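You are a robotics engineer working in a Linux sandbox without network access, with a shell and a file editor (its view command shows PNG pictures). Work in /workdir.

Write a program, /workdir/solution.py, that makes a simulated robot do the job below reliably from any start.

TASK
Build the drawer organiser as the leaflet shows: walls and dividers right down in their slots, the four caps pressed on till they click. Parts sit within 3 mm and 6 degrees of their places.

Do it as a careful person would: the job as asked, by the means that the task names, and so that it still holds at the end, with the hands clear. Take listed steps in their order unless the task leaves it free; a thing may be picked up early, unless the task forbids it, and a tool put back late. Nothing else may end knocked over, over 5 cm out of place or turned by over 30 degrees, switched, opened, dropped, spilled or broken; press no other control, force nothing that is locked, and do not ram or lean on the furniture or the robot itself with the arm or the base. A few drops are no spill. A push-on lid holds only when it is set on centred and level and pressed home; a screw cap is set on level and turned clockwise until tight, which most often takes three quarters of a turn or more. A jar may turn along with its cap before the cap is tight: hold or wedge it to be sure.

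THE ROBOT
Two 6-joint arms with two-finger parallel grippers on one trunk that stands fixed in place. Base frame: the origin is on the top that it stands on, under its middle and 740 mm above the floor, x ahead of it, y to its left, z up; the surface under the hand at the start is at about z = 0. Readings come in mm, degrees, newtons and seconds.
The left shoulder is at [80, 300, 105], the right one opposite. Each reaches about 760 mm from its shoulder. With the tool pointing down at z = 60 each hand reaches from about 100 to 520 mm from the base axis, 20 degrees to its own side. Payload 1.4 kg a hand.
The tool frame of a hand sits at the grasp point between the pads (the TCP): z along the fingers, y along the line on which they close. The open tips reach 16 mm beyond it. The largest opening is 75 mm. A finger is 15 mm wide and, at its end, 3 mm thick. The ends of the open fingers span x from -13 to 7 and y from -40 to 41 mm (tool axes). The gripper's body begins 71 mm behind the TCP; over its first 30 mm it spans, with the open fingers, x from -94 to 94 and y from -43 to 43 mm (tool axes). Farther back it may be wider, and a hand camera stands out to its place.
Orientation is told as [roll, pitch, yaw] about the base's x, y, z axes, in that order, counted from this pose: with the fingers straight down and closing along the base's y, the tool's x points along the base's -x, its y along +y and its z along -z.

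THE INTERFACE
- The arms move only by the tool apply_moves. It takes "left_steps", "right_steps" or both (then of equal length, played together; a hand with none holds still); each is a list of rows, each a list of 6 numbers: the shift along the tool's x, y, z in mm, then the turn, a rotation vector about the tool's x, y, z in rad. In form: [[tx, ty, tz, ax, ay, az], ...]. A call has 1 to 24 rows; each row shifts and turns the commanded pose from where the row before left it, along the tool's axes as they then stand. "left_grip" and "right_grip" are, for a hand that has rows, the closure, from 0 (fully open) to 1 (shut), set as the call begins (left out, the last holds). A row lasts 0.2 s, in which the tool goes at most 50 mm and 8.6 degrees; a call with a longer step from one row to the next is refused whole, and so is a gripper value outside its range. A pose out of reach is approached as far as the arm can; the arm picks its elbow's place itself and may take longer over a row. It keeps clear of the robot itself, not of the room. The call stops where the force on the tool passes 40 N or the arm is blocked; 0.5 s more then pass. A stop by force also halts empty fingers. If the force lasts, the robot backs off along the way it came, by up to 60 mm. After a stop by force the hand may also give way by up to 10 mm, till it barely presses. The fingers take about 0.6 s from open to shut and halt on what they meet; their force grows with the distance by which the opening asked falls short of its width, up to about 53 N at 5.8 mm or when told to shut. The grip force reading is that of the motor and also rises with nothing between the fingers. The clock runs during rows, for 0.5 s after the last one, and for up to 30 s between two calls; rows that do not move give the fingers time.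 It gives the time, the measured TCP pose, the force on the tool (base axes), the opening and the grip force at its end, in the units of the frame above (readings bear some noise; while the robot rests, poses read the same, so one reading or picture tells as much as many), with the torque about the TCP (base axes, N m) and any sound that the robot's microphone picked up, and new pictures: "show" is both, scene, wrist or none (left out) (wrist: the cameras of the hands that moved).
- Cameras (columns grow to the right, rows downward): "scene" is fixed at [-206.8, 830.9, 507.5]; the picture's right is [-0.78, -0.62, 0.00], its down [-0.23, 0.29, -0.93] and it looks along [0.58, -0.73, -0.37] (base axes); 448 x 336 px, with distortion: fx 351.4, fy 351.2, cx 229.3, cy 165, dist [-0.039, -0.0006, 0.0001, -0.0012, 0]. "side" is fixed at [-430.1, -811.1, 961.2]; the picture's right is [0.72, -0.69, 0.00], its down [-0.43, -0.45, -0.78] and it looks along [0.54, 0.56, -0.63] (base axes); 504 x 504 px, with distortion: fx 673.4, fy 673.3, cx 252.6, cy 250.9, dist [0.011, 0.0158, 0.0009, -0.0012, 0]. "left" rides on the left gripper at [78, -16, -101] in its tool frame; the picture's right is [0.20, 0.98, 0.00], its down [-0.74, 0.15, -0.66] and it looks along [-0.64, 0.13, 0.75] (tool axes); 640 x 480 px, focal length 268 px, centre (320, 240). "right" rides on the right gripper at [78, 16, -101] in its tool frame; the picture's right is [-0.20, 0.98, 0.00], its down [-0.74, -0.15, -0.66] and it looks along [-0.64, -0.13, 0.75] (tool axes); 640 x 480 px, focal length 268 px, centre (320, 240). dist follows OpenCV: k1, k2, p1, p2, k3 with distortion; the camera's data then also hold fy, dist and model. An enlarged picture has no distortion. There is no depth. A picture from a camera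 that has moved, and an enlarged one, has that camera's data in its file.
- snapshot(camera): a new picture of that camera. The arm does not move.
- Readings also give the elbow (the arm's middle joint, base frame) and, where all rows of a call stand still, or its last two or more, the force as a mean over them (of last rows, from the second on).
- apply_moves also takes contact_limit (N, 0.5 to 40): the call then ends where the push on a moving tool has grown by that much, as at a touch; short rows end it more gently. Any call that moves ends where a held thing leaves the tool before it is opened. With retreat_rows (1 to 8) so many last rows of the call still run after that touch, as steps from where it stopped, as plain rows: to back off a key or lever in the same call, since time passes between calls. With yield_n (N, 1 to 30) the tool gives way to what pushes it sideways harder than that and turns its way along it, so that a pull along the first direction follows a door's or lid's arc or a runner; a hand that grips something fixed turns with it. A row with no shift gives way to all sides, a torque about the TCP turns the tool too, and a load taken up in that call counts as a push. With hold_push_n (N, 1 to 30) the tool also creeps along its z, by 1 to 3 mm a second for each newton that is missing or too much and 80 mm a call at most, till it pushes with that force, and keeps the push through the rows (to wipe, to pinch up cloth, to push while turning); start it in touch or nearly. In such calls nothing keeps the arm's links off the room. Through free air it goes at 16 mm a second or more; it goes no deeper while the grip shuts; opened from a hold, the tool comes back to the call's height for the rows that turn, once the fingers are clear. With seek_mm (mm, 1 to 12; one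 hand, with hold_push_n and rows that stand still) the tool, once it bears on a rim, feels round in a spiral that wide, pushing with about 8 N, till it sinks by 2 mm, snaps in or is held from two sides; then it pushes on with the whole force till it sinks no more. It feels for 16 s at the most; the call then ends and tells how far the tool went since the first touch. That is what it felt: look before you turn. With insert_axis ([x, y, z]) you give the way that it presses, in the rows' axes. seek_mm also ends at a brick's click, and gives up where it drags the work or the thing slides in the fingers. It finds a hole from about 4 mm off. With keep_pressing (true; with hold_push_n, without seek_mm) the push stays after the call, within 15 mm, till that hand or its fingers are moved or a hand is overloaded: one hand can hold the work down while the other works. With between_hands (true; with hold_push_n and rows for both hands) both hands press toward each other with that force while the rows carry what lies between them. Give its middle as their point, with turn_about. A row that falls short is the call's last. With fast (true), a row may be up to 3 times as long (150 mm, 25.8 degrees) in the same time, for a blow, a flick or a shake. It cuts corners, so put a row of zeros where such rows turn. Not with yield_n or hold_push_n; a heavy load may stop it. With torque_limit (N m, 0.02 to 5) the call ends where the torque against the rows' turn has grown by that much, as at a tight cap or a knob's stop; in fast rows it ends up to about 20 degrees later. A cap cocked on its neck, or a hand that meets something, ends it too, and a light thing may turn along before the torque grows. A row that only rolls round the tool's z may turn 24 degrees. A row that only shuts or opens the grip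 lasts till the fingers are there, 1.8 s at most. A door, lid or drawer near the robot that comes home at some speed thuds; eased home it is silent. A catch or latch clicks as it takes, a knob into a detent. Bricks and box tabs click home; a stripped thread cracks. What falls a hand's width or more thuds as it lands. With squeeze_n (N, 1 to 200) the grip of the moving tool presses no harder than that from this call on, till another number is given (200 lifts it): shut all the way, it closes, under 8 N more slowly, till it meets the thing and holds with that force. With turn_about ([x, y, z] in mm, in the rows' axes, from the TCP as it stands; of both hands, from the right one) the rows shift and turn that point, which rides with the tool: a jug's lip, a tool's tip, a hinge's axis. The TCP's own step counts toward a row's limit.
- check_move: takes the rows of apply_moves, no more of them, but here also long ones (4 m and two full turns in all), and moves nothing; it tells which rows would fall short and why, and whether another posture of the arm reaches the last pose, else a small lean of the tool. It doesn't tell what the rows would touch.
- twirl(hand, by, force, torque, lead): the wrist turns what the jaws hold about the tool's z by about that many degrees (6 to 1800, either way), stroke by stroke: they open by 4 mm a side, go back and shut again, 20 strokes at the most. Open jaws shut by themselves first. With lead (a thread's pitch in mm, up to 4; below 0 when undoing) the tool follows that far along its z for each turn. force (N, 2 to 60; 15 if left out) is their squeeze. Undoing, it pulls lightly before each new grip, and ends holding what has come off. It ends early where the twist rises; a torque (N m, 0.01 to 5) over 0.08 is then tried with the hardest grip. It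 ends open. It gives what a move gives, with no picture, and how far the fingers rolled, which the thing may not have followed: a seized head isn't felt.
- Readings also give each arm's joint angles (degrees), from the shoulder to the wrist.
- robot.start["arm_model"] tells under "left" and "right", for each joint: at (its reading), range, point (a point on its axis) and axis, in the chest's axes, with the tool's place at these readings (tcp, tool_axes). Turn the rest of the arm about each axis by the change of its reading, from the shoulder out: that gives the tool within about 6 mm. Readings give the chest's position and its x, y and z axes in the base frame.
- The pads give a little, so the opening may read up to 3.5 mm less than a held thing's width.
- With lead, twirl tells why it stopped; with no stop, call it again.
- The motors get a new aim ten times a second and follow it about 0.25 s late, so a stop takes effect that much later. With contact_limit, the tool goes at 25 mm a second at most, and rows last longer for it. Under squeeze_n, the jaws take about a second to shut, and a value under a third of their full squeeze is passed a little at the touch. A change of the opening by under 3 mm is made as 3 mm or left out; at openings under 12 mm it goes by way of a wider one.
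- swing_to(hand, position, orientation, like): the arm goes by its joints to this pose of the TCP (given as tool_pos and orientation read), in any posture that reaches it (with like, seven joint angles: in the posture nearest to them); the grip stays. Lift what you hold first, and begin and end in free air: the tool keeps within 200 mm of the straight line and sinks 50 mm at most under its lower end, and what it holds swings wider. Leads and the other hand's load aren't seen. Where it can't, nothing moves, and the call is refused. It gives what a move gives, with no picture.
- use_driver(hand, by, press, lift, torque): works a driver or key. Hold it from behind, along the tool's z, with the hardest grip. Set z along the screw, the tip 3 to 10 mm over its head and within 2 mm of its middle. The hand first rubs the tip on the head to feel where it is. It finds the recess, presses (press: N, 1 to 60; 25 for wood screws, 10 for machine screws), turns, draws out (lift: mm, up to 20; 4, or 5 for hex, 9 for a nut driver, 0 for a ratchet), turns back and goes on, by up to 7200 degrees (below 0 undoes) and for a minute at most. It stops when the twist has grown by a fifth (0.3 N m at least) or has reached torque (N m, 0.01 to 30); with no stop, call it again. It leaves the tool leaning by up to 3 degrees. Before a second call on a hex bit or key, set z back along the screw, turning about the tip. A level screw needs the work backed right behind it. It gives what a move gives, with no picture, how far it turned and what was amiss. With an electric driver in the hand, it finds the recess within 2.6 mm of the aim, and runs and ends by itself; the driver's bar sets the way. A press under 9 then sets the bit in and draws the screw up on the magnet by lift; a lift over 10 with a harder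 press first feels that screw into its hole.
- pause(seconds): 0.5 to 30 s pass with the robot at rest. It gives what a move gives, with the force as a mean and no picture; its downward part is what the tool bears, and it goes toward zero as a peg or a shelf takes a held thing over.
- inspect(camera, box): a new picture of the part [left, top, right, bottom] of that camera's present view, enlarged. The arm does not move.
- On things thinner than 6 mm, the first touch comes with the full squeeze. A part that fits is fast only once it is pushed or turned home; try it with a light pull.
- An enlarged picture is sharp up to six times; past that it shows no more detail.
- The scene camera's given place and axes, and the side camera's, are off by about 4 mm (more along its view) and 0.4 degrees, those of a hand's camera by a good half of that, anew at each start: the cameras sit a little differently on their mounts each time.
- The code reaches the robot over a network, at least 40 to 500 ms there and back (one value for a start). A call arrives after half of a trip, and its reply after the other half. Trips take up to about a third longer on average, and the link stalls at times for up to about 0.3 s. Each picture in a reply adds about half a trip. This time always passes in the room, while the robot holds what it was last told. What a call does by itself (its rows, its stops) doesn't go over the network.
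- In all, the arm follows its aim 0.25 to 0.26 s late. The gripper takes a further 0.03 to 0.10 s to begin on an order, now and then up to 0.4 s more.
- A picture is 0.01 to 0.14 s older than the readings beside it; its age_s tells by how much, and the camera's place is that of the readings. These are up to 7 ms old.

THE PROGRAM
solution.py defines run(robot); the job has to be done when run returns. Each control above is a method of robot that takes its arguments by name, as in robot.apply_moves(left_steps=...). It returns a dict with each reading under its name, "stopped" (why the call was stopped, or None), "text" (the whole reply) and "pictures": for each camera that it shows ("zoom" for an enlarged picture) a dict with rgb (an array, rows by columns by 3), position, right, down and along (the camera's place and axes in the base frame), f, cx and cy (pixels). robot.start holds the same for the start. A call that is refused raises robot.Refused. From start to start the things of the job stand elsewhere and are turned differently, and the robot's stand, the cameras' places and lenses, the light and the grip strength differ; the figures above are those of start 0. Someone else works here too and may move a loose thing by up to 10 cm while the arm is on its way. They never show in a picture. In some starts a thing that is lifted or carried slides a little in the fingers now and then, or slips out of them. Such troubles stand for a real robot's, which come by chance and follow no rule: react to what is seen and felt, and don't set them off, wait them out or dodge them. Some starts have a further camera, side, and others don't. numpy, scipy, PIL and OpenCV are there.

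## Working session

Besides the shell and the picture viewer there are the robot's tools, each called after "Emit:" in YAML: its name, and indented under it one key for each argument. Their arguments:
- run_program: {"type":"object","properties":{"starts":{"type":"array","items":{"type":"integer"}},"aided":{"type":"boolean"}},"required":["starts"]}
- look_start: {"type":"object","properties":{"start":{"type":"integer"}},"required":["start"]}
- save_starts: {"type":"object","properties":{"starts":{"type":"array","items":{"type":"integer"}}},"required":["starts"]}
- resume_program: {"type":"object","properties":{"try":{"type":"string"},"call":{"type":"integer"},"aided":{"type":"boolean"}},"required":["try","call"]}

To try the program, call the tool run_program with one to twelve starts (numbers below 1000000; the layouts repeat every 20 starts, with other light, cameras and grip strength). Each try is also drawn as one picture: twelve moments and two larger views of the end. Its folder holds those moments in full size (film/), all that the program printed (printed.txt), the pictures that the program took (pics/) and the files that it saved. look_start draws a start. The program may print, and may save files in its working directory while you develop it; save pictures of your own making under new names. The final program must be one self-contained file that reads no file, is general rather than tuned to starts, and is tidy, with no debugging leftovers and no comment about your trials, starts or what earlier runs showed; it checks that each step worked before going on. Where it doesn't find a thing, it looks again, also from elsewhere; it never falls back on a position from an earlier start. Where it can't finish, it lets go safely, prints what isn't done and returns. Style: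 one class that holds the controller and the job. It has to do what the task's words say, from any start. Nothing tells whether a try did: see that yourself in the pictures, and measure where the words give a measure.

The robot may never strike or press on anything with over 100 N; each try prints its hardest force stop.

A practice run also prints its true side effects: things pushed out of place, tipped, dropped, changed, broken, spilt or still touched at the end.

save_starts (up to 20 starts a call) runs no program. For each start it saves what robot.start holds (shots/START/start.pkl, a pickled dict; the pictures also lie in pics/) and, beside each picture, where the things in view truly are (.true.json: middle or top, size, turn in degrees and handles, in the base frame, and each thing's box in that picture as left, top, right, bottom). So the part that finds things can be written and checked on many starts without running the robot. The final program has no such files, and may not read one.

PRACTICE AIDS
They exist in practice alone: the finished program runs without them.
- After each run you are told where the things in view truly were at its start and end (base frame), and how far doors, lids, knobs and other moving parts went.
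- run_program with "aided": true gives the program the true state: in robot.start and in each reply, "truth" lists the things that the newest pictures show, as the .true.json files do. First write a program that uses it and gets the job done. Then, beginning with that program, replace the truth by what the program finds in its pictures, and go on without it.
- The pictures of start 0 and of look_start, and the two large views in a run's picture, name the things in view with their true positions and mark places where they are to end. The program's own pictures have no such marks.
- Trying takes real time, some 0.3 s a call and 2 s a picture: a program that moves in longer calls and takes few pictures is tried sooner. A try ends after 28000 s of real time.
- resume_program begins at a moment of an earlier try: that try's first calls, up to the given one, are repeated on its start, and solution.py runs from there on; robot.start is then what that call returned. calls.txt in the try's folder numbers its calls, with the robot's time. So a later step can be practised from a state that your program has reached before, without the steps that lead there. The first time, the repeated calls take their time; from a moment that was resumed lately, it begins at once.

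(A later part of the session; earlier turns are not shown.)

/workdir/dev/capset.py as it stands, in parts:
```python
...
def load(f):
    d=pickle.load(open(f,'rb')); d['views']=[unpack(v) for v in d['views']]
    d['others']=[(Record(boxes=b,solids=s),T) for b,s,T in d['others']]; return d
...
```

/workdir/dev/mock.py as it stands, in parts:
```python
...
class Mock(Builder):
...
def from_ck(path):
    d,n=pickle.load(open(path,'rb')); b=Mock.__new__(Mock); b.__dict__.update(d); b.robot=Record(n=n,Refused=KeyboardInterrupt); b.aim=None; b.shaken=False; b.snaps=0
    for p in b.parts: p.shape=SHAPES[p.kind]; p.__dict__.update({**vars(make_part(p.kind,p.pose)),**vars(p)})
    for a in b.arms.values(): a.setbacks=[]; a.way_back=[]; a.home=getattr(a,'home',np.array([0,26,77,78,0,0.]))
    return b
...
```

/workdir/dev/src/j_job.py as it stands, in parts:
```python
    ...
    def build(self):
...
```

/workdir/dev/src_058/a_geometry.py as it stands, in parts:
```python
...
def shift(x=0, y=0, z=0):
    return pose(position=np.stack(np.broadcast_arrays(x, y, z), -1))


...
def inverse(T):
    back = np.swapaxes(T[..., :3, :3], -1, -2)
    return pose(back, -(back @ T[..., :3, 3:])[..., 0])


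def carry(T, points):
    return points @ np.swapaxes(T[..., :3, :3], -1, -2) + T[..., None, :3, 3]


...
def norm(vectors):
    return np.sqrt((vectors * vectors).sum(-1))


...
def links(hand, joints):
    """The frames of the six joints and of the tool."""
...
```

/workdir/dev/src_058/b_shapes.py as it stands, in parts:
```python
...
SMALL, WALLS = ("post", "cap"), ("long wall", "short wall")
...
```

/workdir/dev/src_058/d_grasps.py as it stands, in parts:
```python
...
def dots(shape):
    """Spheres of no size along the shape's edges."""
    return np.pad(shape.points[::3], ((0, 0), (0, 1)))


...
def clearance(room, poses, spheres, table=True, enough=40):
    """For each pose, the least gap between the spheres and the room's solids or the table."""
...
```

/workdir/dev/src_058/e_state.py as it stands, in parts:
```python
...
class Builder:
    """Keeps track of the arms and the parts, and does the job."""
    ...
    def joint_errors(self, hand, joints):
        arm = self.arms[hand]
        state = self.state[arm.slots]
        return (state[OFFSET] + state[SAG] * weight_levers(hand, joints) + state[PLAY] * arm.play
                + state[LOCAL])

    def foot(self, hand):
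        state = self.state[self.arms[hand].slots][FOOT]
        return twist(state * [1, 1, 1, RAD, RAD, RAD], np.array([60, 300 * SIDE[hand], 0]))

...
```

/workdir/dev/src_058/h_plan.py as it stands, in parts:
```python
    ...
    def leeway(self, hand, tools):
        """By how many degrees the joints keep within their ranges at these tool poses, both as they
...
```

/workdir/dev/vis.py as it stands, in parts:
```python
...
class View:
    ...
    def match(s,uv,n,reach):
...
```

```bash
cd /workdir/dev; cat src/d_grasps.py; grep -n "def check_hold" -A62 src/g_look.py
```

```text
# ---------------------------------------------------------------------------------------------
# Room for the hand, and ways to hold each kind of part

FINGER = np.array([(x, r, z, r) for z, r, low, high, count in (
    (14.5, 1.5, -6.5, 4, 4), (10, 2, -10, 4, 4), (5, 2.5, -14, 3.5, 4), (-1, 3, -19, 3, 5),
    (-8, 4, -24, 2.5, 5), (-17, 5.5, -30, 1, 5), (-28, 7.5, -39, -1, 4), (-40, 10, -50, -3.5, 4),
    (-55, 12, -93, -5.5, 6)) for x in np.linspace(low, high, count)])
PALM = np.array([(x, y, -73, 12) for x in np.linspace(-90, -4, 5) for y in (-33, -11, 11, 33)]
                + [(-44, 0, z, 38) for z in (-105, -135, -165)] + [(15, 0, -120, 14), (45, 0, -120, 14)])
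PAD = np.array([(x, 0, z) for x in (-5.5, -2.5, .5, 3.5) for z in np.arange(-9.5, 16, 3)])
PAD_CELL = 9.0  # mm^2 of pad for each of its points


def hand_spheres(hand, opening):
    """Rows of x, y, z and radius in the tool's frame."""
    finger = FINGER + [0, opening / 2, 0, 0]
    return np.vstack([finger, finger * [1, -1, 1, 1], PALM, [82, -16 * SIDE[hand], -105, 20]])


def dots(shape):
    """Spheres of no size along the shape's edges."""
    return np.pad(shape.points[::3], ((0, 0), (0, 1)))


def make_room(pieces):
    """The solids of (shape, pose) pairs, ready for distance queries."""
    return Record(frames=np.array([inverse(T @ shift(*box.mean(0))) for shape, T in pieces
                                   for box in shape.solids], np.float32).reshape(-1, 4, 4),
                  halves=np.array([(box[1] - box[0]) / 2 for shape, _ in pieces
                                   for box in shape.solids], np.float32).reshape(-1, 3))


def clearance(room, poses, spheres, table=True, enough=40):
    """For each pose, the least gap between the spheres and the room's solids or the table."""
    centres, radii = carry(np.float32(poses), np.float32(spheres[:, :3])), np.float32(spheres[:, 3])
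    least = np.minimum((centres[..., 2] - radii).min(-1) if table else enough, enough) + 0 * poses[:, 0, 0]
    if not len(poses):
        return least
    low, high = centres.min((0, 1)), centres.max((0, 1))
    for frame, half in zip(room.frames, room.halves):
        middle = inverse(frame)[:3, 3]
        reach = np.abs(frame[:3, :3]).T @ half + radii.max() + enough
        if (middle + reach > low).all() and (middle - reach < high).all():
            x, y, z = (np.abs(centres @ frame[k, :3] + frame[k, 3]) - half[k] for k in range(3))
            gap = (np.sqrt(np.maximum(x, 0) ** 2 + np.maximum(y, 0) ** 2 + np.maximum(z, 0) ** 2)
                   + np.minimum(np.maximum(np.maximum(x, y), z), 0))
            least = np.minimum(least, (gap - radii).min(-1))
    return least


def gaps_at(room, points):
    """How far each point is from the room's solids."""
    return clearance(room, pose(position=points), np.zeros((1, 4)), False)


def hidden(room, eyes, targets):
    """Whether one of the room's solids lies between each eye and its target."""
    out = np.zeros(np.broadcast_shapes(eyes.shape, targets.shape)[:-1], bool)
    for frame, half in zip(room.frames, room.halves):
        out |= blocked(carry(frame, eyes), carry(frame, targets), np.array([[-half, half]]))
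    return out


def sphere_gaps(fixed, poses, spheres):
    """For each pose, the least gap between the spheres, moved by it, and the fixed ones."""
    fixed, spheres, gaps = np.float32(fixed), np.float32(spheres), [np.zeros(0)]
    for first in range(0, len(poses), 200):
        centres = carry(np.float32(poses[first:first + 200]), spheres[:, :3])
        squares = ((centres ** 2).sum(-1)[..., None] + (fixed[:, :3] ** 2).sum(-1)
                   - 2 * centres @ fixed[:, :3].T)
        gaps.append((np.sqrt(np.abs(squares)) - spheres[:, 3:] - fixed[:, 3]).min((1, 2)))
    return np.concatenate(gaps)


def behind_spheres(spheres, eyes, targets):
    """Whether one of the spheres lies between each eye and its target."""
    ways, centres = np.float32(eyes - targets), np.float32(spheres[:, :3] - targets[:, None])
    along = np.einsum("etk,tsk->ets", ways / norm(ways)[..., None], centres)
    return ((along > 0) & (along < norm(ways)[..., None])
            & ((centres ** 2).sum(-1) - along ** 2 < spheres[:, 3] ** 2)).any(-1)


def widths(kind, grasps):
    """How wide the part is between the pads."""
    return np.ptp(SHAPES[kind].solids, (0, 1))[np.abs(grasps[..., :3, 1]).argmax(-1)]


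def grasp_family(kind, frames, spots, tilts, wanted):
    """Tool poses in the part's frame that close along the y of the frames, on spots of their x
    and z, with the cost of each grip; wanted is the pad area that holds well."""
    shape = SHAPES[kind]
    poses = np.array([frame @ shift(x, 0, z) @ turn("y", tilt) @ DOWN @ shift(z=-11)
                      for (x, z), frame, tilt in product(spots, frames, tilts)])
    boxes, inner = shape.solids if kind in SMALL else shape.boxes, widths(kind, poses[0]) / 2 - 2
    pads = np.array([carry(poses, PAD + [0, side * inner, 0])[:, :, None] for side in (-1, 1)])
    area = PAD_CELL * ((pads > boxes[:, 0]) & (pads < boxes[:, 1])).all(-1).any(-1).sum(-1).min(0)
    palm = clearance(make_room([(shape, EYE)]), poses, hand_spheres("left", 0)[2 * len(FINGER):], False)
    lever = norm((carry(poses, np.array([[0, 0, 5]]))[:, 0] - shape.middle)[:, :2])
    keep = (area > .5 * wanted) & (palm > 6)
    return poses[keep], (3 * np.maximum(0, 1 - area / wanted) + (lever / 70) ** 2)[keep]


def make_grasps(kind):
    """Posts and caps are taken by their sides or their ends; panels by their faces or their edges."""
    if kind in SMALL:
        heights, wanted = ((12, 22, 32, 42), 230) if kind == "post" else (np.arange(0, 10, 1.5), 110)
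        ends = shift(*SHAPES[kind].middle) @ turn("x", (-90, 90))
        families = [(turn("z", (0, 90, 180, 270)), product([0], heights), range(-180, 180, 10), wanted),
                    (ends, [(0, 0), (3, 0), (-3, 0), (0, 3), (0, -3)], range(-180, 180, 15), .75 * wanted)]
    else:
        along, sides = np.arange(-105, 106, 15), turn("z", (0, 180))
        along = along[np.abs(along) < SHAPES[kind].radius - 15]
        flat = [shift(z=27.5) @ turn("x", over) @ side for over in (-90, 90) for side in sides]
        families = [(sides, product(along, (28, 38)), range(-60, 61, 10), 280),
                    (sides, product(along[::2], [17]), range(140, 221, 20), 280),
                    (flat, product(along[np.abs(along) < 65], (1.5, 3.5, 5, 6.5)), range(-45, 46, 15), 70)]
    poses, costs = zip(*(grasp_family(kind, *family) for family in families))
    return Record(poses=np.vstack(poses), cost=np.concatenate(costs))


def way_out(tools):
    """The steepest direction in which open fingers can slide off what lies between them."""
    way = [0, 0, 1] - tools[..., 2, 1, None] * tools[..., :3, 1] - .01 * tools[..., :3, 2]
    return way / norm(way)[..., None]


def squared(hold, shape):
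    """The hold once the pads have turned the part flat against them and centred it."""
    face = hold[:3, np.abs(hold[1, :3]).argmax()]
    middle = middle_of(shape, hold)
    return twist(np.r_[0, -middle[1], 0, np.cross(face * np.sign(face[1]), [0, 1, 0])], middle) @ hold


def passing_costs(kind, giver, holds, grasps):
    """What it costs to pass a part from each of the giver's holds to the grasp paired with it."""
    holds, grasps = np.broadcast_arrays(holds, grasps)
    across, sizes, others = inverse(holds) @ grasps, widths(kind, holds), widths(kind, grasps)
    gap = np.where(across[:, 2, 2] < .75, 15.0, 0)
    for size, other in set(zip(sizes, others)):
        for back, (gives, takes) in [(0, (0, 0)), *product((0, 8, 20), ((0, 1), (1, 0)))]:
            keep = (sizes == size) & (others == other) & (gap > 2.5)
            moved = shift(z=back * gives) @ across[keep] @ shift(z=-back * takes)
            gap[keep] = np.minimum(gap[keep], sphere_gaps(hand_spheres(giver, size + 12 * gives), moved,
                                                          hand_spheres(OTHER[giver], other + 12 * takes)))
    return np.where(gap > 2.5, HANDOVER + 10 / np.maximum(gap, 1), np.inf)


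def shortlist(costs):
    """The indices of the lowest costs, and of a spread of the other finite ones."""
    order = np.argsort(costs)[:np.isfinite(costs).sum()]
    return np.r_[order[:16], order[16::len(order) // 24 + 1]]


def apart(shape, A, B):
    """The farthest that a point of the shape lies apart in two poses."""
    return norm(carry(A, shape.points) - carry(B, shape.points)).max(-1)


GRASPS = {kind: make_grasps(kind) for kind in PLACES}


# The robot's own feet and its camera mast.
ROBOT = block_shape(*([(15, y - 40, 0), (105, y + 40, 150)] for y in (-300, 300)),
                    *([(15, y - 105, 0), (105, y + 105, 10)] for y in (-300, 300)),
                    [(-60, -60, 0), (90, 60, 130)], [(-60, -40, 0), (50, 40, 400)])
REST = np.array([55, -25, 105, 70, 0, 0])
MIRROR = {"left": np.ones(6), "right": np.array([-1, 1, 1, 1, -1, -1])}

# Joint angles of the left arm from which it sees the middle of the table, and all of its half.
CALIBRATION_POSES = np.array([(-20, 3, 78, 70, -30, 102), (-42, 10, 76, 78, -20, 105),
                              (-45, -15, 110, 78, 0, 0), (-70, 0, 75, 76, 42, -102),
                              (-28, -10, 82, 80, 33, -95)])
OVERVIEW_POSES = np.array([(5, -10, 82, 80, 33, -95), (-28, -10, 82, 80, 33, -95),
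                           (-20, 3, 78, 70, -30, 102), (10, -8, 85, 75, -28, 105),
                           (35, -8, 85, 75, -28, 105)])

# The tallest that small things stand, the space that the organiser will fill, and the space
# that counts as taken before it has been seen.
CLUTTER = 76
SITE = block_shape([(-135, -100, 0), (135, 100, CLUTTER)])
UNSEEN = block_shape([(120, -700, 0), (800, 700, CLUTTER)], [(480, -700, 0), (800, 700, 290)])

# How far a hand stands off to look at what it will grip, and what a regrip costs in a plan.
STAND_OFF = 38
SET_DOWN, HANDOVER, DETOUR = 4, 7, 25

# How many moves in a row may pass without a part going in, and how many there may be in all.
PATIENCE, MOST_MOVES = 30, 320

LEAN = 10
DITHER = np.array([(0, 0), (1.3, 0), (-1.3, 0), (0, 0), (0, 1.3), (0, -1.3),
                   (0, 0), (-1.6, 1), (1.6, -1), (0, 0), (-1.6, -1), (1.6, 1)])
295:    def check_hold(self, hand, witnessed):
296-        """Corrects the held part's pose in the hand, allowing for it having slid between the pads
297-        and for a post or cap being the other way up; returns whether that pose is sure."""
298-        part, hands = self.arms[hand].part, [hand, OTHER[hand]][:1 + witnessed]
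299-        views = [self.view(each, carry(self.whereabouts(part), part.shape.points)) for each in hands]
300-        if witnessed and self.over_bottom(self.whereabouts(part)[:3, 3]):
301-            self.calibrate(views[1:])
302-        views[0] = of_held(views[0])
303-        views[0].pose, tool, others = self.camera(hand), self.tool(hand), self.blockers()
304-        T, small = tool @ part.hold, part.kind in SMALL
305-        if witnessed:
306-            spread = doubts(1, .7, 1, .6, 2 if small else .5, .6, tool)
307-        else:
308-            spread = doubts(.6, .6, .5, .6, 2 if small else .4, .6, tool) / (1 + 2 * part.checked)
309-        fit = firm = refine(views, part.shape, T, spread, others, (10, 8, 6, 4, 3, 2, 2))
310-        for scale in (1, 3.5):
311-            spread = doubts(4 * scale, .4, 4 * scale, .3, 6 * scale, .3, tool)
312-            slid = locate(views, part.shape, fit.pose, spread, others)
313-            if (slid.quality > fit.quality + (.03 if witnessed else .08)
314-                    and apart(part.shape, slid.pose, fit.pose) > 1
315-                    and gaps_at(make_room([(part.shape, slid.pose)]), carry(tool, PAD)).min() < 2):
316-                fit = slid
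317-            if fit.quality > .6:
318-                break
319-        say("hold", len(views), float(firm.quality), float(slid.quality), fit.count, "mv", float(apart(part.shape, slid.pose, firm.pose)), "SLID" * int(fit is not firm), deg(untwist(inverse(tool) @ fit.pose @ inverse(part.hold), part.hold[:3, 3])))
320-        shot(self, views, [(part.shape, fit.pose)], "hold", T, others)
321-        if fit.quality <= .45:
322-            return False
323-        part.hold, part.checked = inverse(tool) @ fit.pose, True
324-        if small:
325-            holds = part.hold @ UPENDED[part.kind]
326-            as_thought, *over = (judge(views, part.kind, tool @ hold, others).evidence
327-                                 for hold in (part.hold, *holds))
328-            say("way up", part.kind, as_thought - np.array(over))
329-            if max(over) > as_thought + 10:
330-                say("FLIPPED")
331-                part.hold = holds[np.argmax(over)]
332-                return False
333-        return witnessed or fit is firm
334-
335-    def check_seat(self, part, views, lead):
336-        """The fit of a placed part; it is taken to stand too high if that fits better by lead."""
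337-        seat = self.bottom() @ part.place
338-        others = [(SHAPES["bottom"], self.bottom())] + [
339-            (other.shape, self.whereabouts(other)) for other in self.parts
340-            if other is not part and other.state != "lost"]
341-        aside, pitch = (2.5, 3) if part.kind in SMALL else (1, .4)
342-        firm = refine(views, part.shape, seat, doubts(.7, .7, 1, 1, pitch, .4, seat), others, (4, 3, 2, 2))
343-        high = locate(views, part.shape, shift(z=4) @ seat,
344-                      doubts(aside, aside, 6, max(1, pitch), pitch + 2, max(.5, pitch), seat), others)
345-        fit = high if high.quality > firm.quality + lead else firm
346-        fit.misses = carry(fit.pose, FEET[part.kind]) - carry(seat, FEET[part.kind])
347-        fit.height = fit.misses[:, 2].max()
348-        say("seat", part.kind, float(firm.quality), float(high.quality), fit.count, fit.misses)
349-        return fit
```

```bash
cd /workdir/dev; cat src/h_plan.py; cat devkit.py; cat main.py; ls ../runs | sed 's/_start.*//' | sort | uniq -c | tail -25 | tr '\n' ' '
```

```text
    # -----------------------------------------------------------------------------------------
    # Planning the grips

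    def leeway(self, hand, tools):
        """By how many degrees the joints keep within their ranges at these tool poses, both as they
        read and as they stand: an arm reaches out by as much as its offsets draw the tool in."""
        arm, tools = self.arms[hand], inverse(self.foot(hand)) @ tools
        offsets = self.state[arm.slots][OFFSET]
        read, true = links(hand, [arm.home, arm.home + offsets])[-1][:, :3, 3]
        joints = np.array([solve_joints(hand, T @ tools) for T in (EYE, shift(*read - true))]) - offsets
        return np.minimum(np.minimum(joints - JOINT_LOW, JOINT_HIGH - joints).min((0, -1)),
                          unfolded(hand, tools) / 3)

    def dread(self, hand, tools):
        """What these tool poses cost for being like those that the hand failed to get to."""
        return sum(2 * np.exp(-(norm(tools[:, :3, 3] - T[:3, 3]) / 90) ** 2
                              - (angle_between(tools, T) / 25) ** 2) for T in self.arms[hand].setbacks[-20:])

    def effort(self, hand, kind, poses, grasps, room, rise, care=1.0):
        """What each grasp costs with the part in each pose, from which it is to rise that far.
        Grasps without room to come, grip and go cost infinitely much."""
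        tools = (poses[:, None] @ grasps).reshape(-1, 4, 4)
        width = np.tile(widths(kind, grasps), len(poses))
        index = np.flatnonzero(tools[:, 2, 2] < .1)
        tools, width = tools[index], width[index]
        leeway, gap = np.full((2, len(index)), 40.0)
        for step in (EYE, shift(z=rise), pose(position=STAND_OFF * way_out(tools))):
            keep = leeway > 6 * care
            leeway[keep] = np.minimum(leeway[keep], self.leeway(hand, (step @ tools)[keep]))
        for size, (back, spare) in product(np.unique(width), ((0, 0), (0, 10), (10, 10), (22, 10), (38, 10))):
            keep = (leeway > 6 * care) & (gap > 1.8 * care) & (width == size)
            away = pose(position=back * way_out(tools[keep])) @ tools[keep]
            spheres = hand_spheres(hand, size + spare)
            gap[keep] = np.minimum(gap[keep], clearance(room, away, spheres, enough=12))
        tilt = np.degrees(np.arccos(np.clip(-tools[:, 2, 2], -1, 1)))
        cost = np.full(len(poses) * len(grasps), np.inf)
        cost[index] = (np.where((leeway > 6 * care) & (gap > 1.8 * care), self.dread(hand, tools), np.inf)
                       + (tilt / 45) ** 2 + 6 / np.maximum(leeway, 1) + 3 / np.maximum(gap, .5))
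        return cost.reshape(len(poses), len(grasps))

    def seat_effort(self, hand, kind, place, grasps, room, care=1.0):
        """The same for putting the part in, each way round that it fits."""
        seats = self.bottom() @ place @ ALIKE[kind] @ shift(z=4 * (kind == "cap"))
        return 1.5 * self.effort(hand, kind, seats, grasps, room, MOUTHS[kind][0] + 14, care)

    def resting_poses(self, kind, room, count=70):
        """Poses in which the part can stand free on the table or on the bare bottom."""
        draw = self.random.uniform
        poses = np.vstack([shift(draw(170, 560, 600), draw(-330, 330, 600)),
                           self.bottom() @ shift(draw(-95, 95, 60), draw(-60, 60, 60), 12)])
        poses = self.random.permutation(poses @ turn("z", draw(-180, 180, len(poses))))
        ends = FEET[kind][:, 0]
        space = np.array([(x, 0, 28, 25) for x in np.linspace(ends[0], ends[-1], 7)])
        return poses[clearance(room, poses, space, False) > 2][:count] @ shift(z=-FEET[kind][0, 2])

    def plan(self, part, place, care=1.0):
        """The cheapest way to get a part to its place: a hand, its grasp, and that hand's next move."""
        kind, room, grasps = part.kind, self.room(part), GRASPS[part.kind]
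        holder = [hand for hand, arm in self.arms.items() if arm.part is part]
        if holder:
            starts, care = [(holder[0], inverse(part.hold)[None], np.zeros(1))], .3
        else:
            starts = []
            for hand in SIDE:
                cost = self.effort(hand, kind, part.pose[None], grasps.poses, room, STAND_OFF, care)[0]
                cost += grasps.cost + self.random.uniform(0, 2, len(cost)) * part.failures
                if np.isfinite(cost).any():
                    starts.append((hand, grasps.poses[np.isfinite(cost)], cost[np.isfinite(cost)]))
        plans = [Record(cost=np.inf, move=None)]

        def offer(move, hand, holds, costs, goals):
            goal, hold = np.unravel_index(costs.argmin(), costs.shape)
            plans.append(Record(cost=costs[goal, hold], move=move, hand=hand, grasp=holds[hold],
                                goal=goals[goal]))

        def cheapest():
            return min(plans, key=lambda plan: plan.cost)

        for hand, holds, costs in starts:
            offer("put", hand, holds, costs + self.seat_effort(hand, kind, place, holds, room, care)
                  + 3 * part.failures * bool(holder), place @ ALIKE[kind])
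        if not starts or cheapest().cost < SET_DOWN + (2 if holder else 5):
            return cheapest()
        remain = {hand: grasps.cost + self.seat_effort(hand, kind, place, grasps.poses, room).min(0)
                  for hand in SIDE}
        rests = self.resting_poses(kind, room)
        if kind in SMALL and len(rests):
            at_rest = {hand: self.effort(hand, kind, rests, grasps.poses, room, STAND_OFF) for hand in SIDE}
            onward = SET_DOWN + np.min([(at_rest[hand] + np.minimum(remain[hand], DETOUR)).min(1)
                                        for hand in SIDE], 0)[:, None]
            for hand, holds, costs in starts:
                offer("set down", hand, holds,
                      costs + self.effort(hand, kind, rests, holds, room, 25, care) + onward, rests)
            remain = {hand: np.minimum(remain[hand], grasps.cost + (at_rest[hand] + onward).min(0))
                      for hand in SIDE}
        if cheapest().cost > HANDOVER + (3 if holder else 6):
            plans += [self.plan_handover(kind, *start, remain[OTHER[start[0]]], room) for start in starts]
        if not np.isfinite(cheapest().cost) and np.isfinite(list(remain.values())).any():
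            # No one handover will do: pass it over for a good grip, to be passed back.
            good = np.flatnonzero(grasps.cost < 1)
            for hand, holds, costs in starts:
                onward = np.full(len(grasps.cost), np.inf)
                onward[good] = DETOUR
                for last in shortlist(remain[hand]):
                    back = passing_costs(kind, OTHER[hand], grasps.poses[good], grasps.poses[last])
                    onward[good] = np.minimum(onward[good], back + remain[hand][last])
                plans.append(self.plan_handover(kind, hand, holds, costs, grasps.cost + onward, room))
        return cheapest()

    def plan_handover(self, kind, giver, holds, costs, remain, room):
        """The cheapest way to pass the part to the other hand, for each grasp of which remain is left."""
        taker, grasps, best = OTHER[giver], GRASPS[kind].poses, Record(cost=np.inf, move=None)
        first, second = (index.ravel() for index in np.meshgrid(
            shortlist(costs), np.flatnonzero(np.isfinite(remain))))
        across = inverse(holds[first]) @ grasps[second]
        pair_cost = costs[first] + passing_costs(kind, giver, holds[first], grasps[second]) + remain[second]
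        pairs = np.flatnonzero(np.isfinite(pair_cost))
        if not len(pairs):
            return best
        tools = pose(Rotation.random(9000, random_state=self.random).as_matrix(),
                     self.random.uniform((240, -130, 120), (470, 130, 260), (9000, 3)))
        tools, ease = self.in_the_air(giver, tools, room)
        for pair in pairs[np.argsort(pair_cost[pairs] + self.random.uniform(0, 1, len(pairs)))[:60]]:
            if pair_cost[pair] < best.cost:
                takers, cost = self.in_the_air(taker, tools @ across[pair], room, ease)
                part = carry(takers @ inverse(grasps[second[pair]]), SHAPES[kind].points[::4])
                cost = np.where(part[..., 2].min(1) > CLUTTER + 20, cost + pair_cost[pair], np.inf)
                if len(cost) and cost.min() < best.cost:
                    best = Record(cost=cost.min(), move="hand over", hand=giver, grasp=holds[first[pair]],
                                  goal=takers[cost.argmin()] @ inverse(grasps[second[pair]]),
                                  next_grasp=grasps[second[pair]])
        return best

    def in_the_air(self, hand, tools, room, cost=0):
        """Those tool poses that suit a handover, and cost with theirs added."""
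        back = tools @ shift(z=-STAND_OFF)
        leeway = np.minimum(self.leeway(hand, tools), self.leeway(hand, back))
        keep, spheres = leeway > 8, hand_spheres(hand, 40)
        keep[keep] = clearance(make_room([]), tools[keep], spheres, enough=200) > CLUTTER + 15
        keep[keep] = clearance(room, back[keep], spheres) > 20
        cost = (cost + 12 / np.maximum(leeway, 1) + tools[:, 2, 3] / 500)[keep]
        return tools[keep], cost + self.dread(hand, tools[keep])

# ======================================= dev only
import pickle, time, os, resource
np.set_printoptions(precision=2,suppress=True,linewidth=190); cv2.setNumThreads(1)
class Counting:
    def __init__(s,r): s.r=r; s.n=0; s.start=r.start; s.Refused=r.Refused; s.truth=r.start.get('truth'); s.log=[]
    def __getattr__(s,name):
        def f(**k):
            s.n+=1; r=getattr(s.r,name)(**k); s.truth=r.get('truth') or s.truth
            if name=='check_move':
                open('log.txt','a').write('%d check %s\n'%(s.n,r['text'][:150])); return r
            with open('log.txt','a') as o:
                hs=[h for h in SIDE if h+'_steps' in k]
                o.write('%d %s '%(s.n,name)+' '.join('%s rows %d pos %s F %s M %s w %s J %s'%(h,len(k[h+'_steps']),r[h+'_tool_pos'],r[h+'_force'],r[h+'_moment'],r[h+'_grip_width'],r[h+'_joint angles']) for h in hs)+' '+' / '.join(l for l in r['text'].split('\n') if not l.startswith(('left_','right_','chest','time','truth')))[:300]+'\n')
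            if r.get('stopped'): say('[%d] STOP'%s.n,r['stopped'])
            for l in r['text'].split('\n'):
                if 'sound' in l or 'hear' in l: say('[%d]'%s.n,l)
            return r
        return f
def canvas(v,k=1,g=.7): return cv2.resize(np.uint8(255*np.clip(v.image[...,::-1]/255.,0,1)**g),None,fx=k,fy=k,interpolation=cv2.INTER_CUBIC)
def overlay(v,pieces,col=(0,255,0),r=5):
    img=canvas(v)
    for i,(sh,T) in enumerate(pieces):
        ix=visible_edges(v,sh,T,pieces[:i]+pieces[i+1:])
        for u in project(v,carry(T,sh.points[ix]))[0]: cv2.circle(img,tuple(np.int32(u*8)),r,col,-1,cv2.LINE_AA,3)
    return img
def deg(x): return np.r_[x[:3],x[3:]/RAD]
T0=time.time(); CKS=set()
def clock(): return 't%.0f cpu%.0f mb%d'%((time.time()-T0)/60,time.process_time(),resource.getrusage(resource.RUSAGE_SELF).ru_maxrss/1024)
def say(*a):
    with open('say.txt','a') as o: print(*[np.round(x,1).ravel() if isinstance(x,np.ndarray) else '%.2f'%x if isinstance(x,float) else x for x in a],file=o)
MAXCALLS=1900
def checkpoint(b,name):
    if b.robot.n>MAXCALLS and name!='end': raise RuntimeError('too many calls (dev)')
    if name in CKS: return
    CKS.add(name); pickle.dump(({k:v for k,v in b.__dict__.items() if k not in('robot','reply')},b.robot.n),open(f'ck_{name}.pkl','wb')); say('checkpoint',name,b.robot.n,clock())
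def restore(b,path):
    d,n=pickle.load(open(path,'rb')); b.__dict__.update(d); b.robot.n=n
def verdict(b):
    checkpoint(b,'end'); print('failed',open('say.txt').read().count('FAILED'))
def pack(v):
    d={k:x for k,x in vars(v).items() if k not in('image','distances','gold','free','between')}
    d.update({k:cv2.imencode('.png',np.uint8(np.clip(getattr(v,k)+.5*(k=='image'),0,255)))[1] for k in('image','free','between')}); return d
def shot(b,vs,pieces,tag,prior=None,others=()):
    cv2.imwrite('o%04d_%s.jpg'%(b.robot.n,tag),np.hstack([overlay(v,pieces) for v in vs[-4:]]))
    kind=[k for k in SHAPES if SHAPES[k].radius==pieces[0][0].radius]
    if prior is not None: pickle.dump(dict(views=[pack(v) for v in vs],kind=kind[0],prior=prior,fit=pieces[0][1],others=[(s.boxes,s.solids,T) for s,T in others],truth=b.robot.truth,bottom=b.bottom(),tools={h:b.tool(h) for h in SIDE}),open('v%04d_%s.pkl'%(b.robot.n,tag),'wb'))
_send=Builder.send
def send(s,hand,*a,**k):
    ok=_send(s,hand,*a,**k); arm=s.arms[hand]
    with open('lag.txt','a') as o: print(s.robot.n,hand,*np.round(arm.joints,2),*np.round(solve_joints(hand,arm.command)-arm.joints,2),file=o)
    return ok
Builder.send=send
FAILS=[0]; MAXFAIL=9
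def failed(b,done):
    if done: return
    say('FAILED',b.robot.n); FAILS[0]+=1
    if FAILS[0]>=MAXFAIL: raise RuntimeError('too many failures (dev)')
def resume(robot,path):
    b=Builder(Counting(robot)); restore(b,path)
    for p in b.parts: p.shape=SHAPES[p.kind]; p.__dict__.update({**vars(make_part(p.kind,p.pose)),**vars(p)})
    b.racks=[(RACKS[i][0],T) for i,(_,T) in enumerate(b.racks)]; b.assembly=joined([(SHAPES['bottom'],EYE)]+[(p.shape,p.place) for p in b.parts if p.state=='placed'])
    Builder.get_bearings=Builder.survey=Builder.choose_direction=lambda s:0
    return b
def run(robot):
    b=Builder(Counting(robot))
    b.random=np.random.default_rng(int(os.getcwd().split('start')[-1]))
    try: b.run()
    finally: verdict(b)
      1 034       6 035       8 036      10 037      10 038      10 039      10 040      10 041       3 042      10 043       1 044       1 045      10 046      10 047      10 048      10 049       4 050      10 051      10 052      10 053      10 054      10 055      10 056      10 057      10 058 
```

```bash
cd /workdir/dev; cat > piv.py <<'EOF'
import glob,re,sys,numpy as np
rows=[]
for d in sorted(glob.glob('/workdir/runs/0[3-6]*_start*')):
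    try: L=open(d+'/say.txt').read().split('\n')
    except: continue
    if int(d.split('/')[-1][:3])<37: continue
    kind=None; fresh=False
    for l in L:
        if l.startswith('PLAN'):
            m=re.match(r'PLAN (\d+) (.*?) (loose|held) .*? (left|right) (put|hand over|set down)',l)
            if m: n,kind,state,hand,move=m.groups(); 
            if m and state=='loose': fresh=True
        elif l.startswith('hold') and kind and kind not in('post','cap'):
            v=np.array(l[l.rfind('[')+1:l.rfind(']')].split(),float)
            w=l.split()
            rows.append((d.split('/')[-1],n,kind,move,fresh,int(w[1]),float(w[2]),float(w[3]),'SLID' in l,v)); 
            if max(float(w[2]),float(w[3]))>.45: fresh=False
        elif l.startswith('LOST') and kind and kind not in('post','cap'):
            print('LOST',d.split('/')[-1],n,l)
first=[r for r in rows if r[4]]
print(len(rows),len(first))
a=np.array([abs(r[-1][4]) for r in first]); t=np.array([np.linalg.norm(r[-1][[0,2]]) for r in first])
print('pivot pct',np.percentile(a,[50,90,95,99]),'shift',np.percentile(t,[50,90,95,99]))
for r in first:
    if abs(r[-1][4])>4 or np.linalg.norm(r[-1][[0,2]])>7 or max(r[6],r[7])<.45: print(*r)
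EOF
python3 piv.py
```

```text
LOST 037_start172 556 LOST cross divider 0.00 [ 256.  -346.5   73.7]
LOST 038_start180 369 LOST long wall 0.00 [253.2 199.4 121.5]
LOST 038_start181 594 LOST long divider 0.00 [387.5 189.1 143.1]
LOST 038_start182 427 LOST long wall 0.00 [235.6  45.4 117.9]
LOST 038_start183 497 LOST long divider 0.00 [368.1 -22.3 123.1]
LOST 038_start184 526 LOST cross divider 0.00 [ 313.5 -336.3  156.3]
LOST 038_start185 481 LOST cross divider 0.00 [409.9  23.7 159.8]
LOST 038_start195 274 LOST short wall 0.00 [ 447.5 -121.   150.5]
LOST 038_start197 414 LOST short wall 0.00 [293.5  54.7 118.7]
LOST 043_start249 457 LOST long wall 0.00 [283.8 258.3  71.1]
LOST 051_start302 589 LOST long wall 0.00 [295.9 335.2 127.5]
LOST 051_start302 791 LOST long divider 0.00 [341.1 354.1  72.1]
LOST 053_start387 878 LOST cap 0.00 [376.1 144.3  96. ]
LOST 053_start388 777 LOST cap 0.00 [ 301.6 -116.2   98.6]
LOST 053_start389 755 LOST cap 0.00 [366.2 -34.1  96.5]
LOST 055_start406 779 LOST long divider 0.00 [347.9 159.   76.6]
2582 807
pivot pct [0.1   0.74  2.77  5.594] shift [ 0.2236068   3.71992941  6.48145023 20.26048176]
037_start160 379 long wall put True 1 0.63 0.86 True [0.3 0.2 6.7 0.6 5.6 0.4]
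037_start170 416 short wall put True 1 0.45 0.91 True [-0.8 -0.  21.6 -0.5 -2.  -0.2]
037_start171 550 cross divider put True 1 0.85 0.93 True [-2.6  0.5  4.1 -1.2 -4.9 -0.6]
037_start172 412 long wall put True 1 0.56 0.84 True [ 0.  -0.1  6.5  0.2 -5.4 -0. ]
038_start180 257 short wall put True 1 0.3 0.43 True [14.8  0.5 13.1  0.5  7.3  0.1]
038_start180 257 short wall put True 2 0.19 0.82 True [  2.4   0.8  31.5  -0.1 -18.1   0.3]
038_start180 715 cross divider put True 1 0.68 0.91 True [-2.9  0.3  6.2 -0.4 -4.7  0.3]
038_start185 562 cross divider put True 1 0.5 0.88 True [13.7  0.6 -3.4  0.3  0.3  0.1]
041_start220 437 long wall put True 1 0.6 0.91 True [-0.3  0.5 11.4  0.7  7.2  0.2]
041_start224 641 cross divider put True 1 0.79 0.92 True [-2.6 -0.4  3.8 -0.3 -4.2 -0.6]
041_start225 465 long divider put True 1 0.5 0.92 True [-2.2  0.1 11.1  0.7 -2.8  0.1]
041_start229 354 short wall put True 1 0.17 0.95 True [10.1 -0.1 17.6 -0.3  4.5 -0.2]
041_start229 456 long divider put True 1 0.48 0.88 True [ 0.4 -0.1  7.8  0.2 -1.   0.2]
041_start229 524 cross divider put True 1 0.37 0.9 True [ 4.  -0.3 11.9 -0.5 -0.1  0. ]
041_start229 570 cross divider put True 1 0.41 0.72 True [11.4  0.  21.9 -1.2  1.4  0.5]
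043_start234 408 long wall put True 1 0.54 0.94 True [ 2.9 -0.3  8.8 -0.4  3.   0.1]
043_start234 541 short wall hand over True 1 0.64 0.9 True [ 5.4  0.1  2.1  0.1  5.  -0.3]
043_start234 674 long divider put True 1 0.41 0.9 True [ 8.1 -0.3 12.4  0.1 -0.   0.1]
043_start234 825 cross divider put True 1 0.49 0.91 True [-3.2 -0.1  8.  -0.3 -7.7 -0.2]
046_start241 740 cross divider put True 1 0.23 0.89 True [ 2.7 -0.3 14.8 -0.4 -2.9 -0.6]
046_start243 531 short wall put True 1 0.26 0.89 True [-1.8  0.2 13.1 -0.4 -5.5 -0.7]
046_start243 627 long divider put True 1 0.45 0.9 True [ 0.4  0.   8.   0.4 -1.2 -0.1]
046_start245 593 long divider put True 1 0.59 0.87 True [ 5.8  0.4  8.9 -0.2  3.8 -0.1]
046_start245 725 cross divider put True 1 0.25 0.88 True [ 3.8 -0.4 19.  -0.2  1.2  0.2]
047_start251 736 cross divider put True 1 0.75 0.9 True [-4.3 -0.5  6.2 -0.2 -5.5  0. ]
047_start251 811 cross divider put True 1 0.73 0.92 True [-2.8 -0.4  6.1 -0.5 -4.6  0. ]
047_start253 633 long wall put True 1 0.78 0.99 True [ 6.2  0.1 -0.2  0.1  4.6 -0.1]
047_start253 772 cross divider put True 1 0.21 0.86 True [17.3 -0.1 11.3 -0.3 -0.7  0.3]
047_start255 520 long divider put True 1 0.25 0.83 True [ 5.6 -0.2 20.2  0.1 -1.4 -0.1]
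047_start269 641 cross divider put True 1 0.66 0.88 True [-2.2  0.   4.9 -0.6 -5.  -0.5]
047_start269 726 cross divider put True 1 0.32 0.84 True [-0.6 -0.1 21.1 -0.8 -1.  -0.1]
051_start300 419 long wall put True 1 0.32 0.84 True [ 5.4  0.4 13.3  0.   1.1  0.3]
051_start302 691 long wall put True 1 0.37 0.87 True [ -7.1  -0.2   7.7  -0.3 -14.6   0.5]
053_start380 743 long wall put True 1 0.8 0.9 True [-1.9  0.6  6.8  0.9  0.4  0.2]
053_start382 733 long wall put True 1 0.46 0.9 True [ 3.3  0.1  6.4  0.   1.  -0.4]
053_start384 776 long divider put True 1 0.21 0.61 True [  1.4   1.6  14.9  -0.4 -13.2   0.1]
053_start384 883 cross divider put True 1 0.44 0.75 True [-15.    1.1  20.   -0.6  -4.   -0.1]
053_start388 477 short wall put True 1 0.64 0.95 True [-0.5  0.6  8.2  0.1 -5.1 -0.7]
053_start388 605 long wall put True 1 0.52 0.62 True [ 9.1  1.2  4.1 -0.4 16.4  1.4]
055_start401 1128 long divider put True 1 0.17 0.89 True [ 4.2 -0.8 18.8  0.2  1.7  0.1]
056_start421 776 long wall put True 1 0.39 0.86 True [ 1.  -0.3 11.8  0.3 -3.1  0.3]
056_start433 379 short wall put True 1 0.48 0.9 True [15.3  0.5  7.5 -0.1 -2.   0.2]
057_start443 453 long wall put True 1 0.29 0.54 True [39.8 -0.1 17.   1.4 24.   2.1]
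```

```bash
cd /workdir/dev; cat mock.py; grep -n "def solve_joints" -A32 src/a_geometry.py; grep -n "^MOUTHS\|^SMALL\|^WALLS\|^STEPS" -A2 src/b_shapes.py; ls ../runs/057_start441/*.pkl | grep ck_
```

```text
# kinematic mock: runs the job logic from a checkpoint with perfect motion and no vision
from dbg import *
import sys, __main__
def say(*a):
    if a[0] in ('PLAN','FAILED','direction','LOST','NUDGE','ASIDE','LAY DOWN','NO ROUTE') or VERB: print(*[np.round(x,1).ravel() if isinstance(x,np.ndarray) else '%.2f'%x if isinstance(x,float) else x for x in a],'cpu %.0f'%time.process_time(),flush=True)
import dbg
VERB=False
dbg.say=say; dbg.clock=lambda:''; dbg.failed=lambda b,d:d or say('FAILED'); dbg.shot=lambda *a:0; dbg.checkpoint=lambda *a:0; dbg.deg=lambda x:np.r_[x[:3],x[3:]/RAD]
class Mock(Builder):
    def send(s,hand,commands=(),still=0,opening=None,**o):
        arm=s.arms[hand]; s.robot.n+=1
        for c in commands: arm.command=c
        j=solve_joints(hand,arm.command)
        if not np.isfinite(j).all(): arm.command=links(hand,arm.joints)[-1]; return False
        s.note_joints(hand,j); s.reply={'stopped':None,'text':'snap',hand+'_force':[0,0,0]}
        if opening is not None: arm.opening=opening if opening>0 else getattr(s,'wanted',0)
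        return True
    def grip(s,hand,part,grasp):
        w=widths(part.kind,grasp); s.wanted=w-.9
        try: return Builder.grip(s,hand,part,grasp)
        finally: s.wanted=0
    def view(s,*a): return None
    def allowed(s,*a): return True
    def sight(s,hand,part): part.pose=s.whereabouts(part); return True
    def check_hold(s,*a): return True
    def follow_bottom(s,*a): return True
    def examine(s,part,T,quick=False): return Record(pose=part.pose,sure=True)
    def view_assembly(s,p=None): return [1]
    def follow_racks(s,v): pass
    def check_seat(s,*a): return Record(quality=1,count=99,height=0,misses=np.zeros((2,3)))
    def press(s,hand,stages,point,**o):
        s.snaps+=stages[0][1]>10
        return Builder.press(s,hand,stages,point,**o)
def from_ck(path):
    d,n=pickle.load(open(path,'rb')); b=Mock.__new__(Mock); b.__dict__.update(d); b.robot=Record(n=n,Refused=KeyboardInterrupt); b.aim=None; b.shaken=False; b.snaps=0
    for p in b.parts: p.shape=SHAPES[p.kind]; p.__dict__.update({**vars(make_part(p.kind,p.pose)),**vars(p)})
    for a in b.arms.values(): a.setbacks=[]; a.way_back=[]; a.home=getattr(a,'home',np.array([0,26,77,78,0,0.]))
    return b
if __name__=='__main__':
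    b=from_ck(sys.argv[1]); b.get_bearings=b.survey=lambda:0
    if 'postpost' not in sys.argv[1]: b.choose_direction=b.draw_bottom=lambda:0
    b.random=np.random.default_rng(int(os.environ.get('SEED',0))); b.run()
118:def solve_joints(hand, tool):
119-    """The joint angles that put the tool there; beyond the arm's length, the elbow is straight."""
120-    wrist = tool[..., :3, 3] - tool[..., :3, :3] @ TCP - [60, 300 * SIDE[hand], 105]
121-    swing = np.arctan2(wrist[..., 1], wrist[..., 0])
122-    rest = turn("z", -swing / RAD) @ tool @ DOWN
123-    pitch = np.arctan2(rest[..., 0, 2], rest[..., 2, 2])
124-    lean = np.arcsin(np.clip(-rest[..., 1, 2], -1, 1))
125-    roll = np.arctan2(rest[..., 1, 0], rest[..., 1, 1])
126-    out = norm(wrist[..., :2]) - 20 + WRIST * np.sin(pitch)
127-    up = wrist[..., 2] + WRIST * np.cos(pitch)
128-    cosine = (out ** 2 + up ** 2 - UPPER_ARM ** 2 - FOREARM ** 2) / (2 * UPPER_ARM * FOREARM)
129-    elbow = np.arccos(np.clip(cosine, -1, 1))
130-    shoulder = np.arctan2(out, up) - np.arctan2(FOREARM * np.sin(elbow),
131-                                                UPPER_ARM + FOREARM * np.cos(elbow))
132-    joints = np.stack([swing, shoulder, elbow, pitch + np.pi - shoulder - elbow, lean, roll], -1)
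133-    return joints / RAD + [0, 0, ELBOW_BEND, -ELBOW_BEND, 0, 0]
134-
135-
136-def unfolded(hand, tools):
137-    """How far the hand keeps its wrist from over the arm's foot and its camera from the shoulder."""
138-    points = carry(tools, np.array([-TCP, CAMERA[hand][:3, 3]])) - [60, 300 * SIDE[hand], 105]
139-    return np.minimum(norm(points[..., 0, :2]) - 35, norm(points[..., 1, :]) - 88)
140-
141-
142-def jacobian(frames, centre):
143-    """Columns: the twists about centre for one degree of each joint."""
144-    return np.array([screws(frame, centre)[:, 3 + axis]
145-                     for frame, axis in zip(frames, JOINT_AXES)]).T
146-
147-
148-def weight_levers(hand, joints):
149-    """How far the hand's weight acts from each joint's axis, in metres."""
150-    frames = links(hand, joints)
195:SMALL, WALLS = ("post", "cap"), ("long wall", "short wall")
196:STEPS = (("post",), WALLS, ("long divider",), ("cross divider",), ("cap",))
197-
198-# The heights over its seat at which a part has to find a mouth, and its lowest points.
199:MOUTHS = {"post": (9,), "cap": (8,), "long wall": (55,), "short wall": (55,),
200-          "long divider": (55, 27.5), "cross divider": (55, 27.5)}
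201-FEET = {kind: np.array([(0, 0, -MOUTHS[kind][0])] if kind in SMALL else
../runs/057_start441/ck_capcap.pkl
../runs/057_start441/ck_crosider.pkl
../runs/057_start441/ck_end.pkl
../runs/057_start441/ck_longider.pkl
../runs/057_start441/ck_longwall.pkl
../runs/057_start441/ck_postpost.pkl
```

```bash
cd /workdir/dev; cat dbg.py; cat > carr1.py <<'EOF'
import sys; import mock
from mock import *
dbg.say=lambda *a:0
cases=[]
route=Builder.route
def rec(s,hand,goal,opening):
    p=s.arms[hand].part
    if p and p.kind not in SMALL: cases.append((pickle.dumps({k:v for k,v in s.__dict__.items() if k not in('robot','reply')}),hand,goal,opening,s.tag))
    return route(s,hand,goal,opening)
Mock.route=rec
adv=Builder.advance
def a(s,kinds):
    if 'cap' in kinds: raise RuntimeError('enough')
    return adv(s,kinds)
Mock.advance=a
for d in sys.argv[2:]:
    b=from_ck(d+'/ck_longwall.pkl'); b.get_bearings=b.survey=b.choose_direction=b.draw_bottom=lambda:0; b.tag=d[-3:]
    b.random=np.random.default_rng(0)
    Mock.get_bearings=Mock.survey=Mock.choose_direction=Mock.draw_bottom=lambda s:0
    for k in('get_bearings','survey','choose_direction','draw_bottom'): del b.__dict__[k]
    try: b.build()
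    except RuntimeError as e: print(d,e,len(cases),flush=True)
pickle.dump(cases,open(sys.argv[1],'wb'))
EOF
ls -d ../runs/046_* ../runs/047_* | tr '\n' ' '
(time python3 carr1.py casesA.pkl ../runs/046_*) 2>&1 | tail -14 &
(time python3 carr1.py casesB.pkl ../runs/047_*) 2>&1 | tail -14; wait
```

```text
import glob,pickle,os,time
HERE=os.path.dirname(os.path.abspath('/workdir/dev/dbg.py'))
SRC='/tmp/all_src%d.py'%(os.getpid()%2 if 0 else os.getpid()); open(SRC,'w').write(''.join(open(f).read() for f in sorted(glob.glob('/workdir/dev/src/*.py'))))
exec(compile(open(SRC).read(),SRC,'exec')); import atexit; atexit.register(os.remove,SRC)
np.set_printoptions(precision=2,suppress=True,linewidth=190); cv2.setNumThreads(1)
def canvas(v,k=1,g=.7): return cv2.resize(np.uint8(255*np.clip(v.image[...,::-1]/255.,0,1)**g),None,fx=k,fy=k,interpolation=cv2.INTER_CUBIC)
def draw(v,pieces,k=1,img=None,col=(0,255,0),r=6):
    if img is None: img=canvas(v,k)
    for i,(sh,T) in enumerate(pieces):
        ix=visible_edges(v,sh,T,pieces[:i]+pieces[i+1:])
        for u in project(v,carry(T,sh.points[ix]))[0]: cv2.circle(img,tuple(np.int32(((u+.5)*k-.5)*8)),r,col,-1,cv2.LINE_AA,3)
    return img
def grid(ims,cols,out='/workdir/dev/m.png',size=None):
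    if size: ims=[cv2.resize(i,size,interpolation=cv2.INTER_AREA) for i in ims]
    ims=list(ims)
    while len(ims)%cols: ims.append(ims[0]*0)
    cv2.imwrite(out,np.vstack([np.hstack(ims[i:i+cols]) for i in range(0,len(ims),cols)]))
def survey(s): return pickle.load(open(glob.glob(f'/workdir/runs/00[78]_start{s}/log.pkl')[0],'rb'))
def plane(v,T,x0,x1,y0,y1,k):
    X,Y=np.meshgrid(np.arange(x0,x1,1/k),np.arange(y1,y0,-1/k)); u=project(v,carry(T,np.dstack([X,Y,0*X])))[0]
    return cv2.remap(canvas(v),np.float32(u),None,cv2.INTER_CUBIC)
../runs/046_start241 ../runs/046_start242 ../runs/046_start243 ../runs/046_start245 ../runs/046_start246 ../runs/046_start250 ../runs/046_start252 ../runs/046_start260 ../runs/046_start264 ../runs/046_start268 ../runs/047_start251 ../runs/047_start253 ../runs/047_start254 ../runs/047_start255 ../runs/047_start256 ../runs/047_start257 ../runs/047_start258 ../runs/047_start259 ../runs/047_start267 ../runs/047_start269   File "/tmp/all_src17451.py", line 2385, in search
    self.find_lost(kind, self.look_round(5) + self.look_at(below, 130, count=4))
                                              ~~~~~~~~~~~~^^^^^^^^^^^^^^^^^^^^^
  File "/tmp/all_src17451.py", line 1491, in look_at
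    and self.go_to_see(hand, target, [*earlier, *views], 1, 130 + radius)):
        ~~~~~~~~~~~~~~^^^^^^^^^^^^^^^^^^^^^^^^^^^^^^^^^^^^^^^^^^^^^^^^^^^
  File "/tmp/all_src17451.py", line 1465, in go_to_see
    way = view.pose[:3, 3] - target
          ^^^^^^^^^
AttributeError: 'NoneType' object has no attribute 'pose'

real	0m22.721s
user	0m22.197s
sys	0m0.279s
  File "/tmp/all_src17452.py", line 2385, in search
    self.find_lost(kind, self.look_round(5) + self.look_at(below, 130, count=4))
                                              ~~~~~~~~~~~~^^^^^^^^^^^^^^^^^^^^^
  File "/tmp/all_src17452.py", line 1491, in look_at
    and self.go_to_see(hand, target, [*earlier, *views], 1, 130 + radius)):
        ~~~~~~~~~~~~~~^^^^^^^^^^^^^^^^^^^^^^^^^^^^^^^^^^^^^^^^^^^^^^^^^^^
  File "/tmp/all_src17452.py", line 1465, in go_to_see
    way = view.pose[:3, 3] - target
          ^^^^^^^^^
AttributeError: 'NoneType' object has no attribute 'pose'

real	0m31.998s
user	0m31.366s
sys	0m0.276s
```

```bash
cd /workdir/dev; sed -i 's/^Mock.route=rec/Mock.route=rec; Mock.search=lambda s,k:0/' carr1.py
(time python3 carr1.py casesA.pkl ../runs/046_*) 2>&1 | tail -14 &
(time python3 carr1.py casesB.pkl ../runs/047_*) 2>&1 | tail -14; wait
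```

```text
../runs/046_start241 enough 8
../runs/046_start242 enough 16
../runs/046_start243 enough 24
../runs/046_start245 enough 32
../runs/046_start246 enough 40
../runs/046_start250 enough 48
../runs/046_start252 enough 56
../runs/046_start260 enough 64
../runs/046_start264 enough 72
../runs/046_start268 enough 81

real	0m39.835s
user	0m39.160s
sys	0m0.412s
../runs/047_start251 enough 8
../runs/047_start253 enough 16
../runs/047_start254 no progress after many tries 19
../runs/047_start255 enough 27
../runs/047_start256 enough 35
../runs/047_start257 enough 43
../runs/047_start258 enough 51
../runs/047_start259 enough 59
../runs/047_start267 enough 69
../runs/047_start269 enough 77

real	0m46.362s
user	0m45.153s
sys	0m0.450s
```

```bash
cd /workdir/dev; cat > carr2.py <<'EOF'
from mock import *
dbg.say=lambda *a:0
cases=pickle.load(open('casesA.pkl','rb'))+pickle.load(open('casesB.pkl','rb'))
out=[]; t0=time.process_time()
for blob,hand,goal,opening,tag in cases:
    b=Mock.__new__(Mock); b.__dict__.update(pickle.loads(blob)); b.robot=Record(n=0)
    t=time.process_time(); path=b.route(hand,goal,opening); t=time.process_time()-t
    p=b.arms[hand].part
    if path is None: print(tag,'none'); continue
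    T=b.foot(hand)@links(hand,path+b.joint_errors(hand,goal))[-1]@p.hold
    room=b.room(); sw=[]
    pts=carry(T,p.shape.points[::6]); step=np.r_[0,norm(np.diff(pts,axis=0)[...,:2]).max(1)]
    for drop in (20,35,50):
        hit=clearance(room,shift(z=-drop)@T,dots(p.shape),False)<0
        sw.append(step[hit].sum())
    out.append(sw+[len(path),t,pts[...,2].max(),min(b.leeway(hand,T@inverse(p.hold)))])
    if '-v' in sys.argv and sw[2]>40: print(tag,p.kind,hand,np.round(out[-1],1))
o=np.array(out); print(len(o))
for k,n in enumerate(('sweep20','sweep35','sweep50','len','cpu','top','leeway')): print(n,np.percentile(o[:,k],[5,50,75,90,97,100]).round(1),'>50: %d'%(o[:,k]>50).sum())
EOF
python3 carr2.py
```

```text
158
sweep20 [ 0.   0.   0.   0.   0.  16.8] >50: 0
sweep35 [  0.   19.7  77.9 114.8 205.4 254.6] >50: 57
sweep50 [  3.1  82.6 183.7 253.9 334.3 501.6] >50: 98
len [ 51.8  76.   88.  100.3 115.6 158. ] >50: 151
cpu [0.  0.  0.1 0.1 0.1 1.5] >50: 0
top [159.1 199.4 211.8 251.7 320.  384.4] >50: 158
leeway [ 6.3 13.7 17.  19.6 25.  44.1] >50: 0
```

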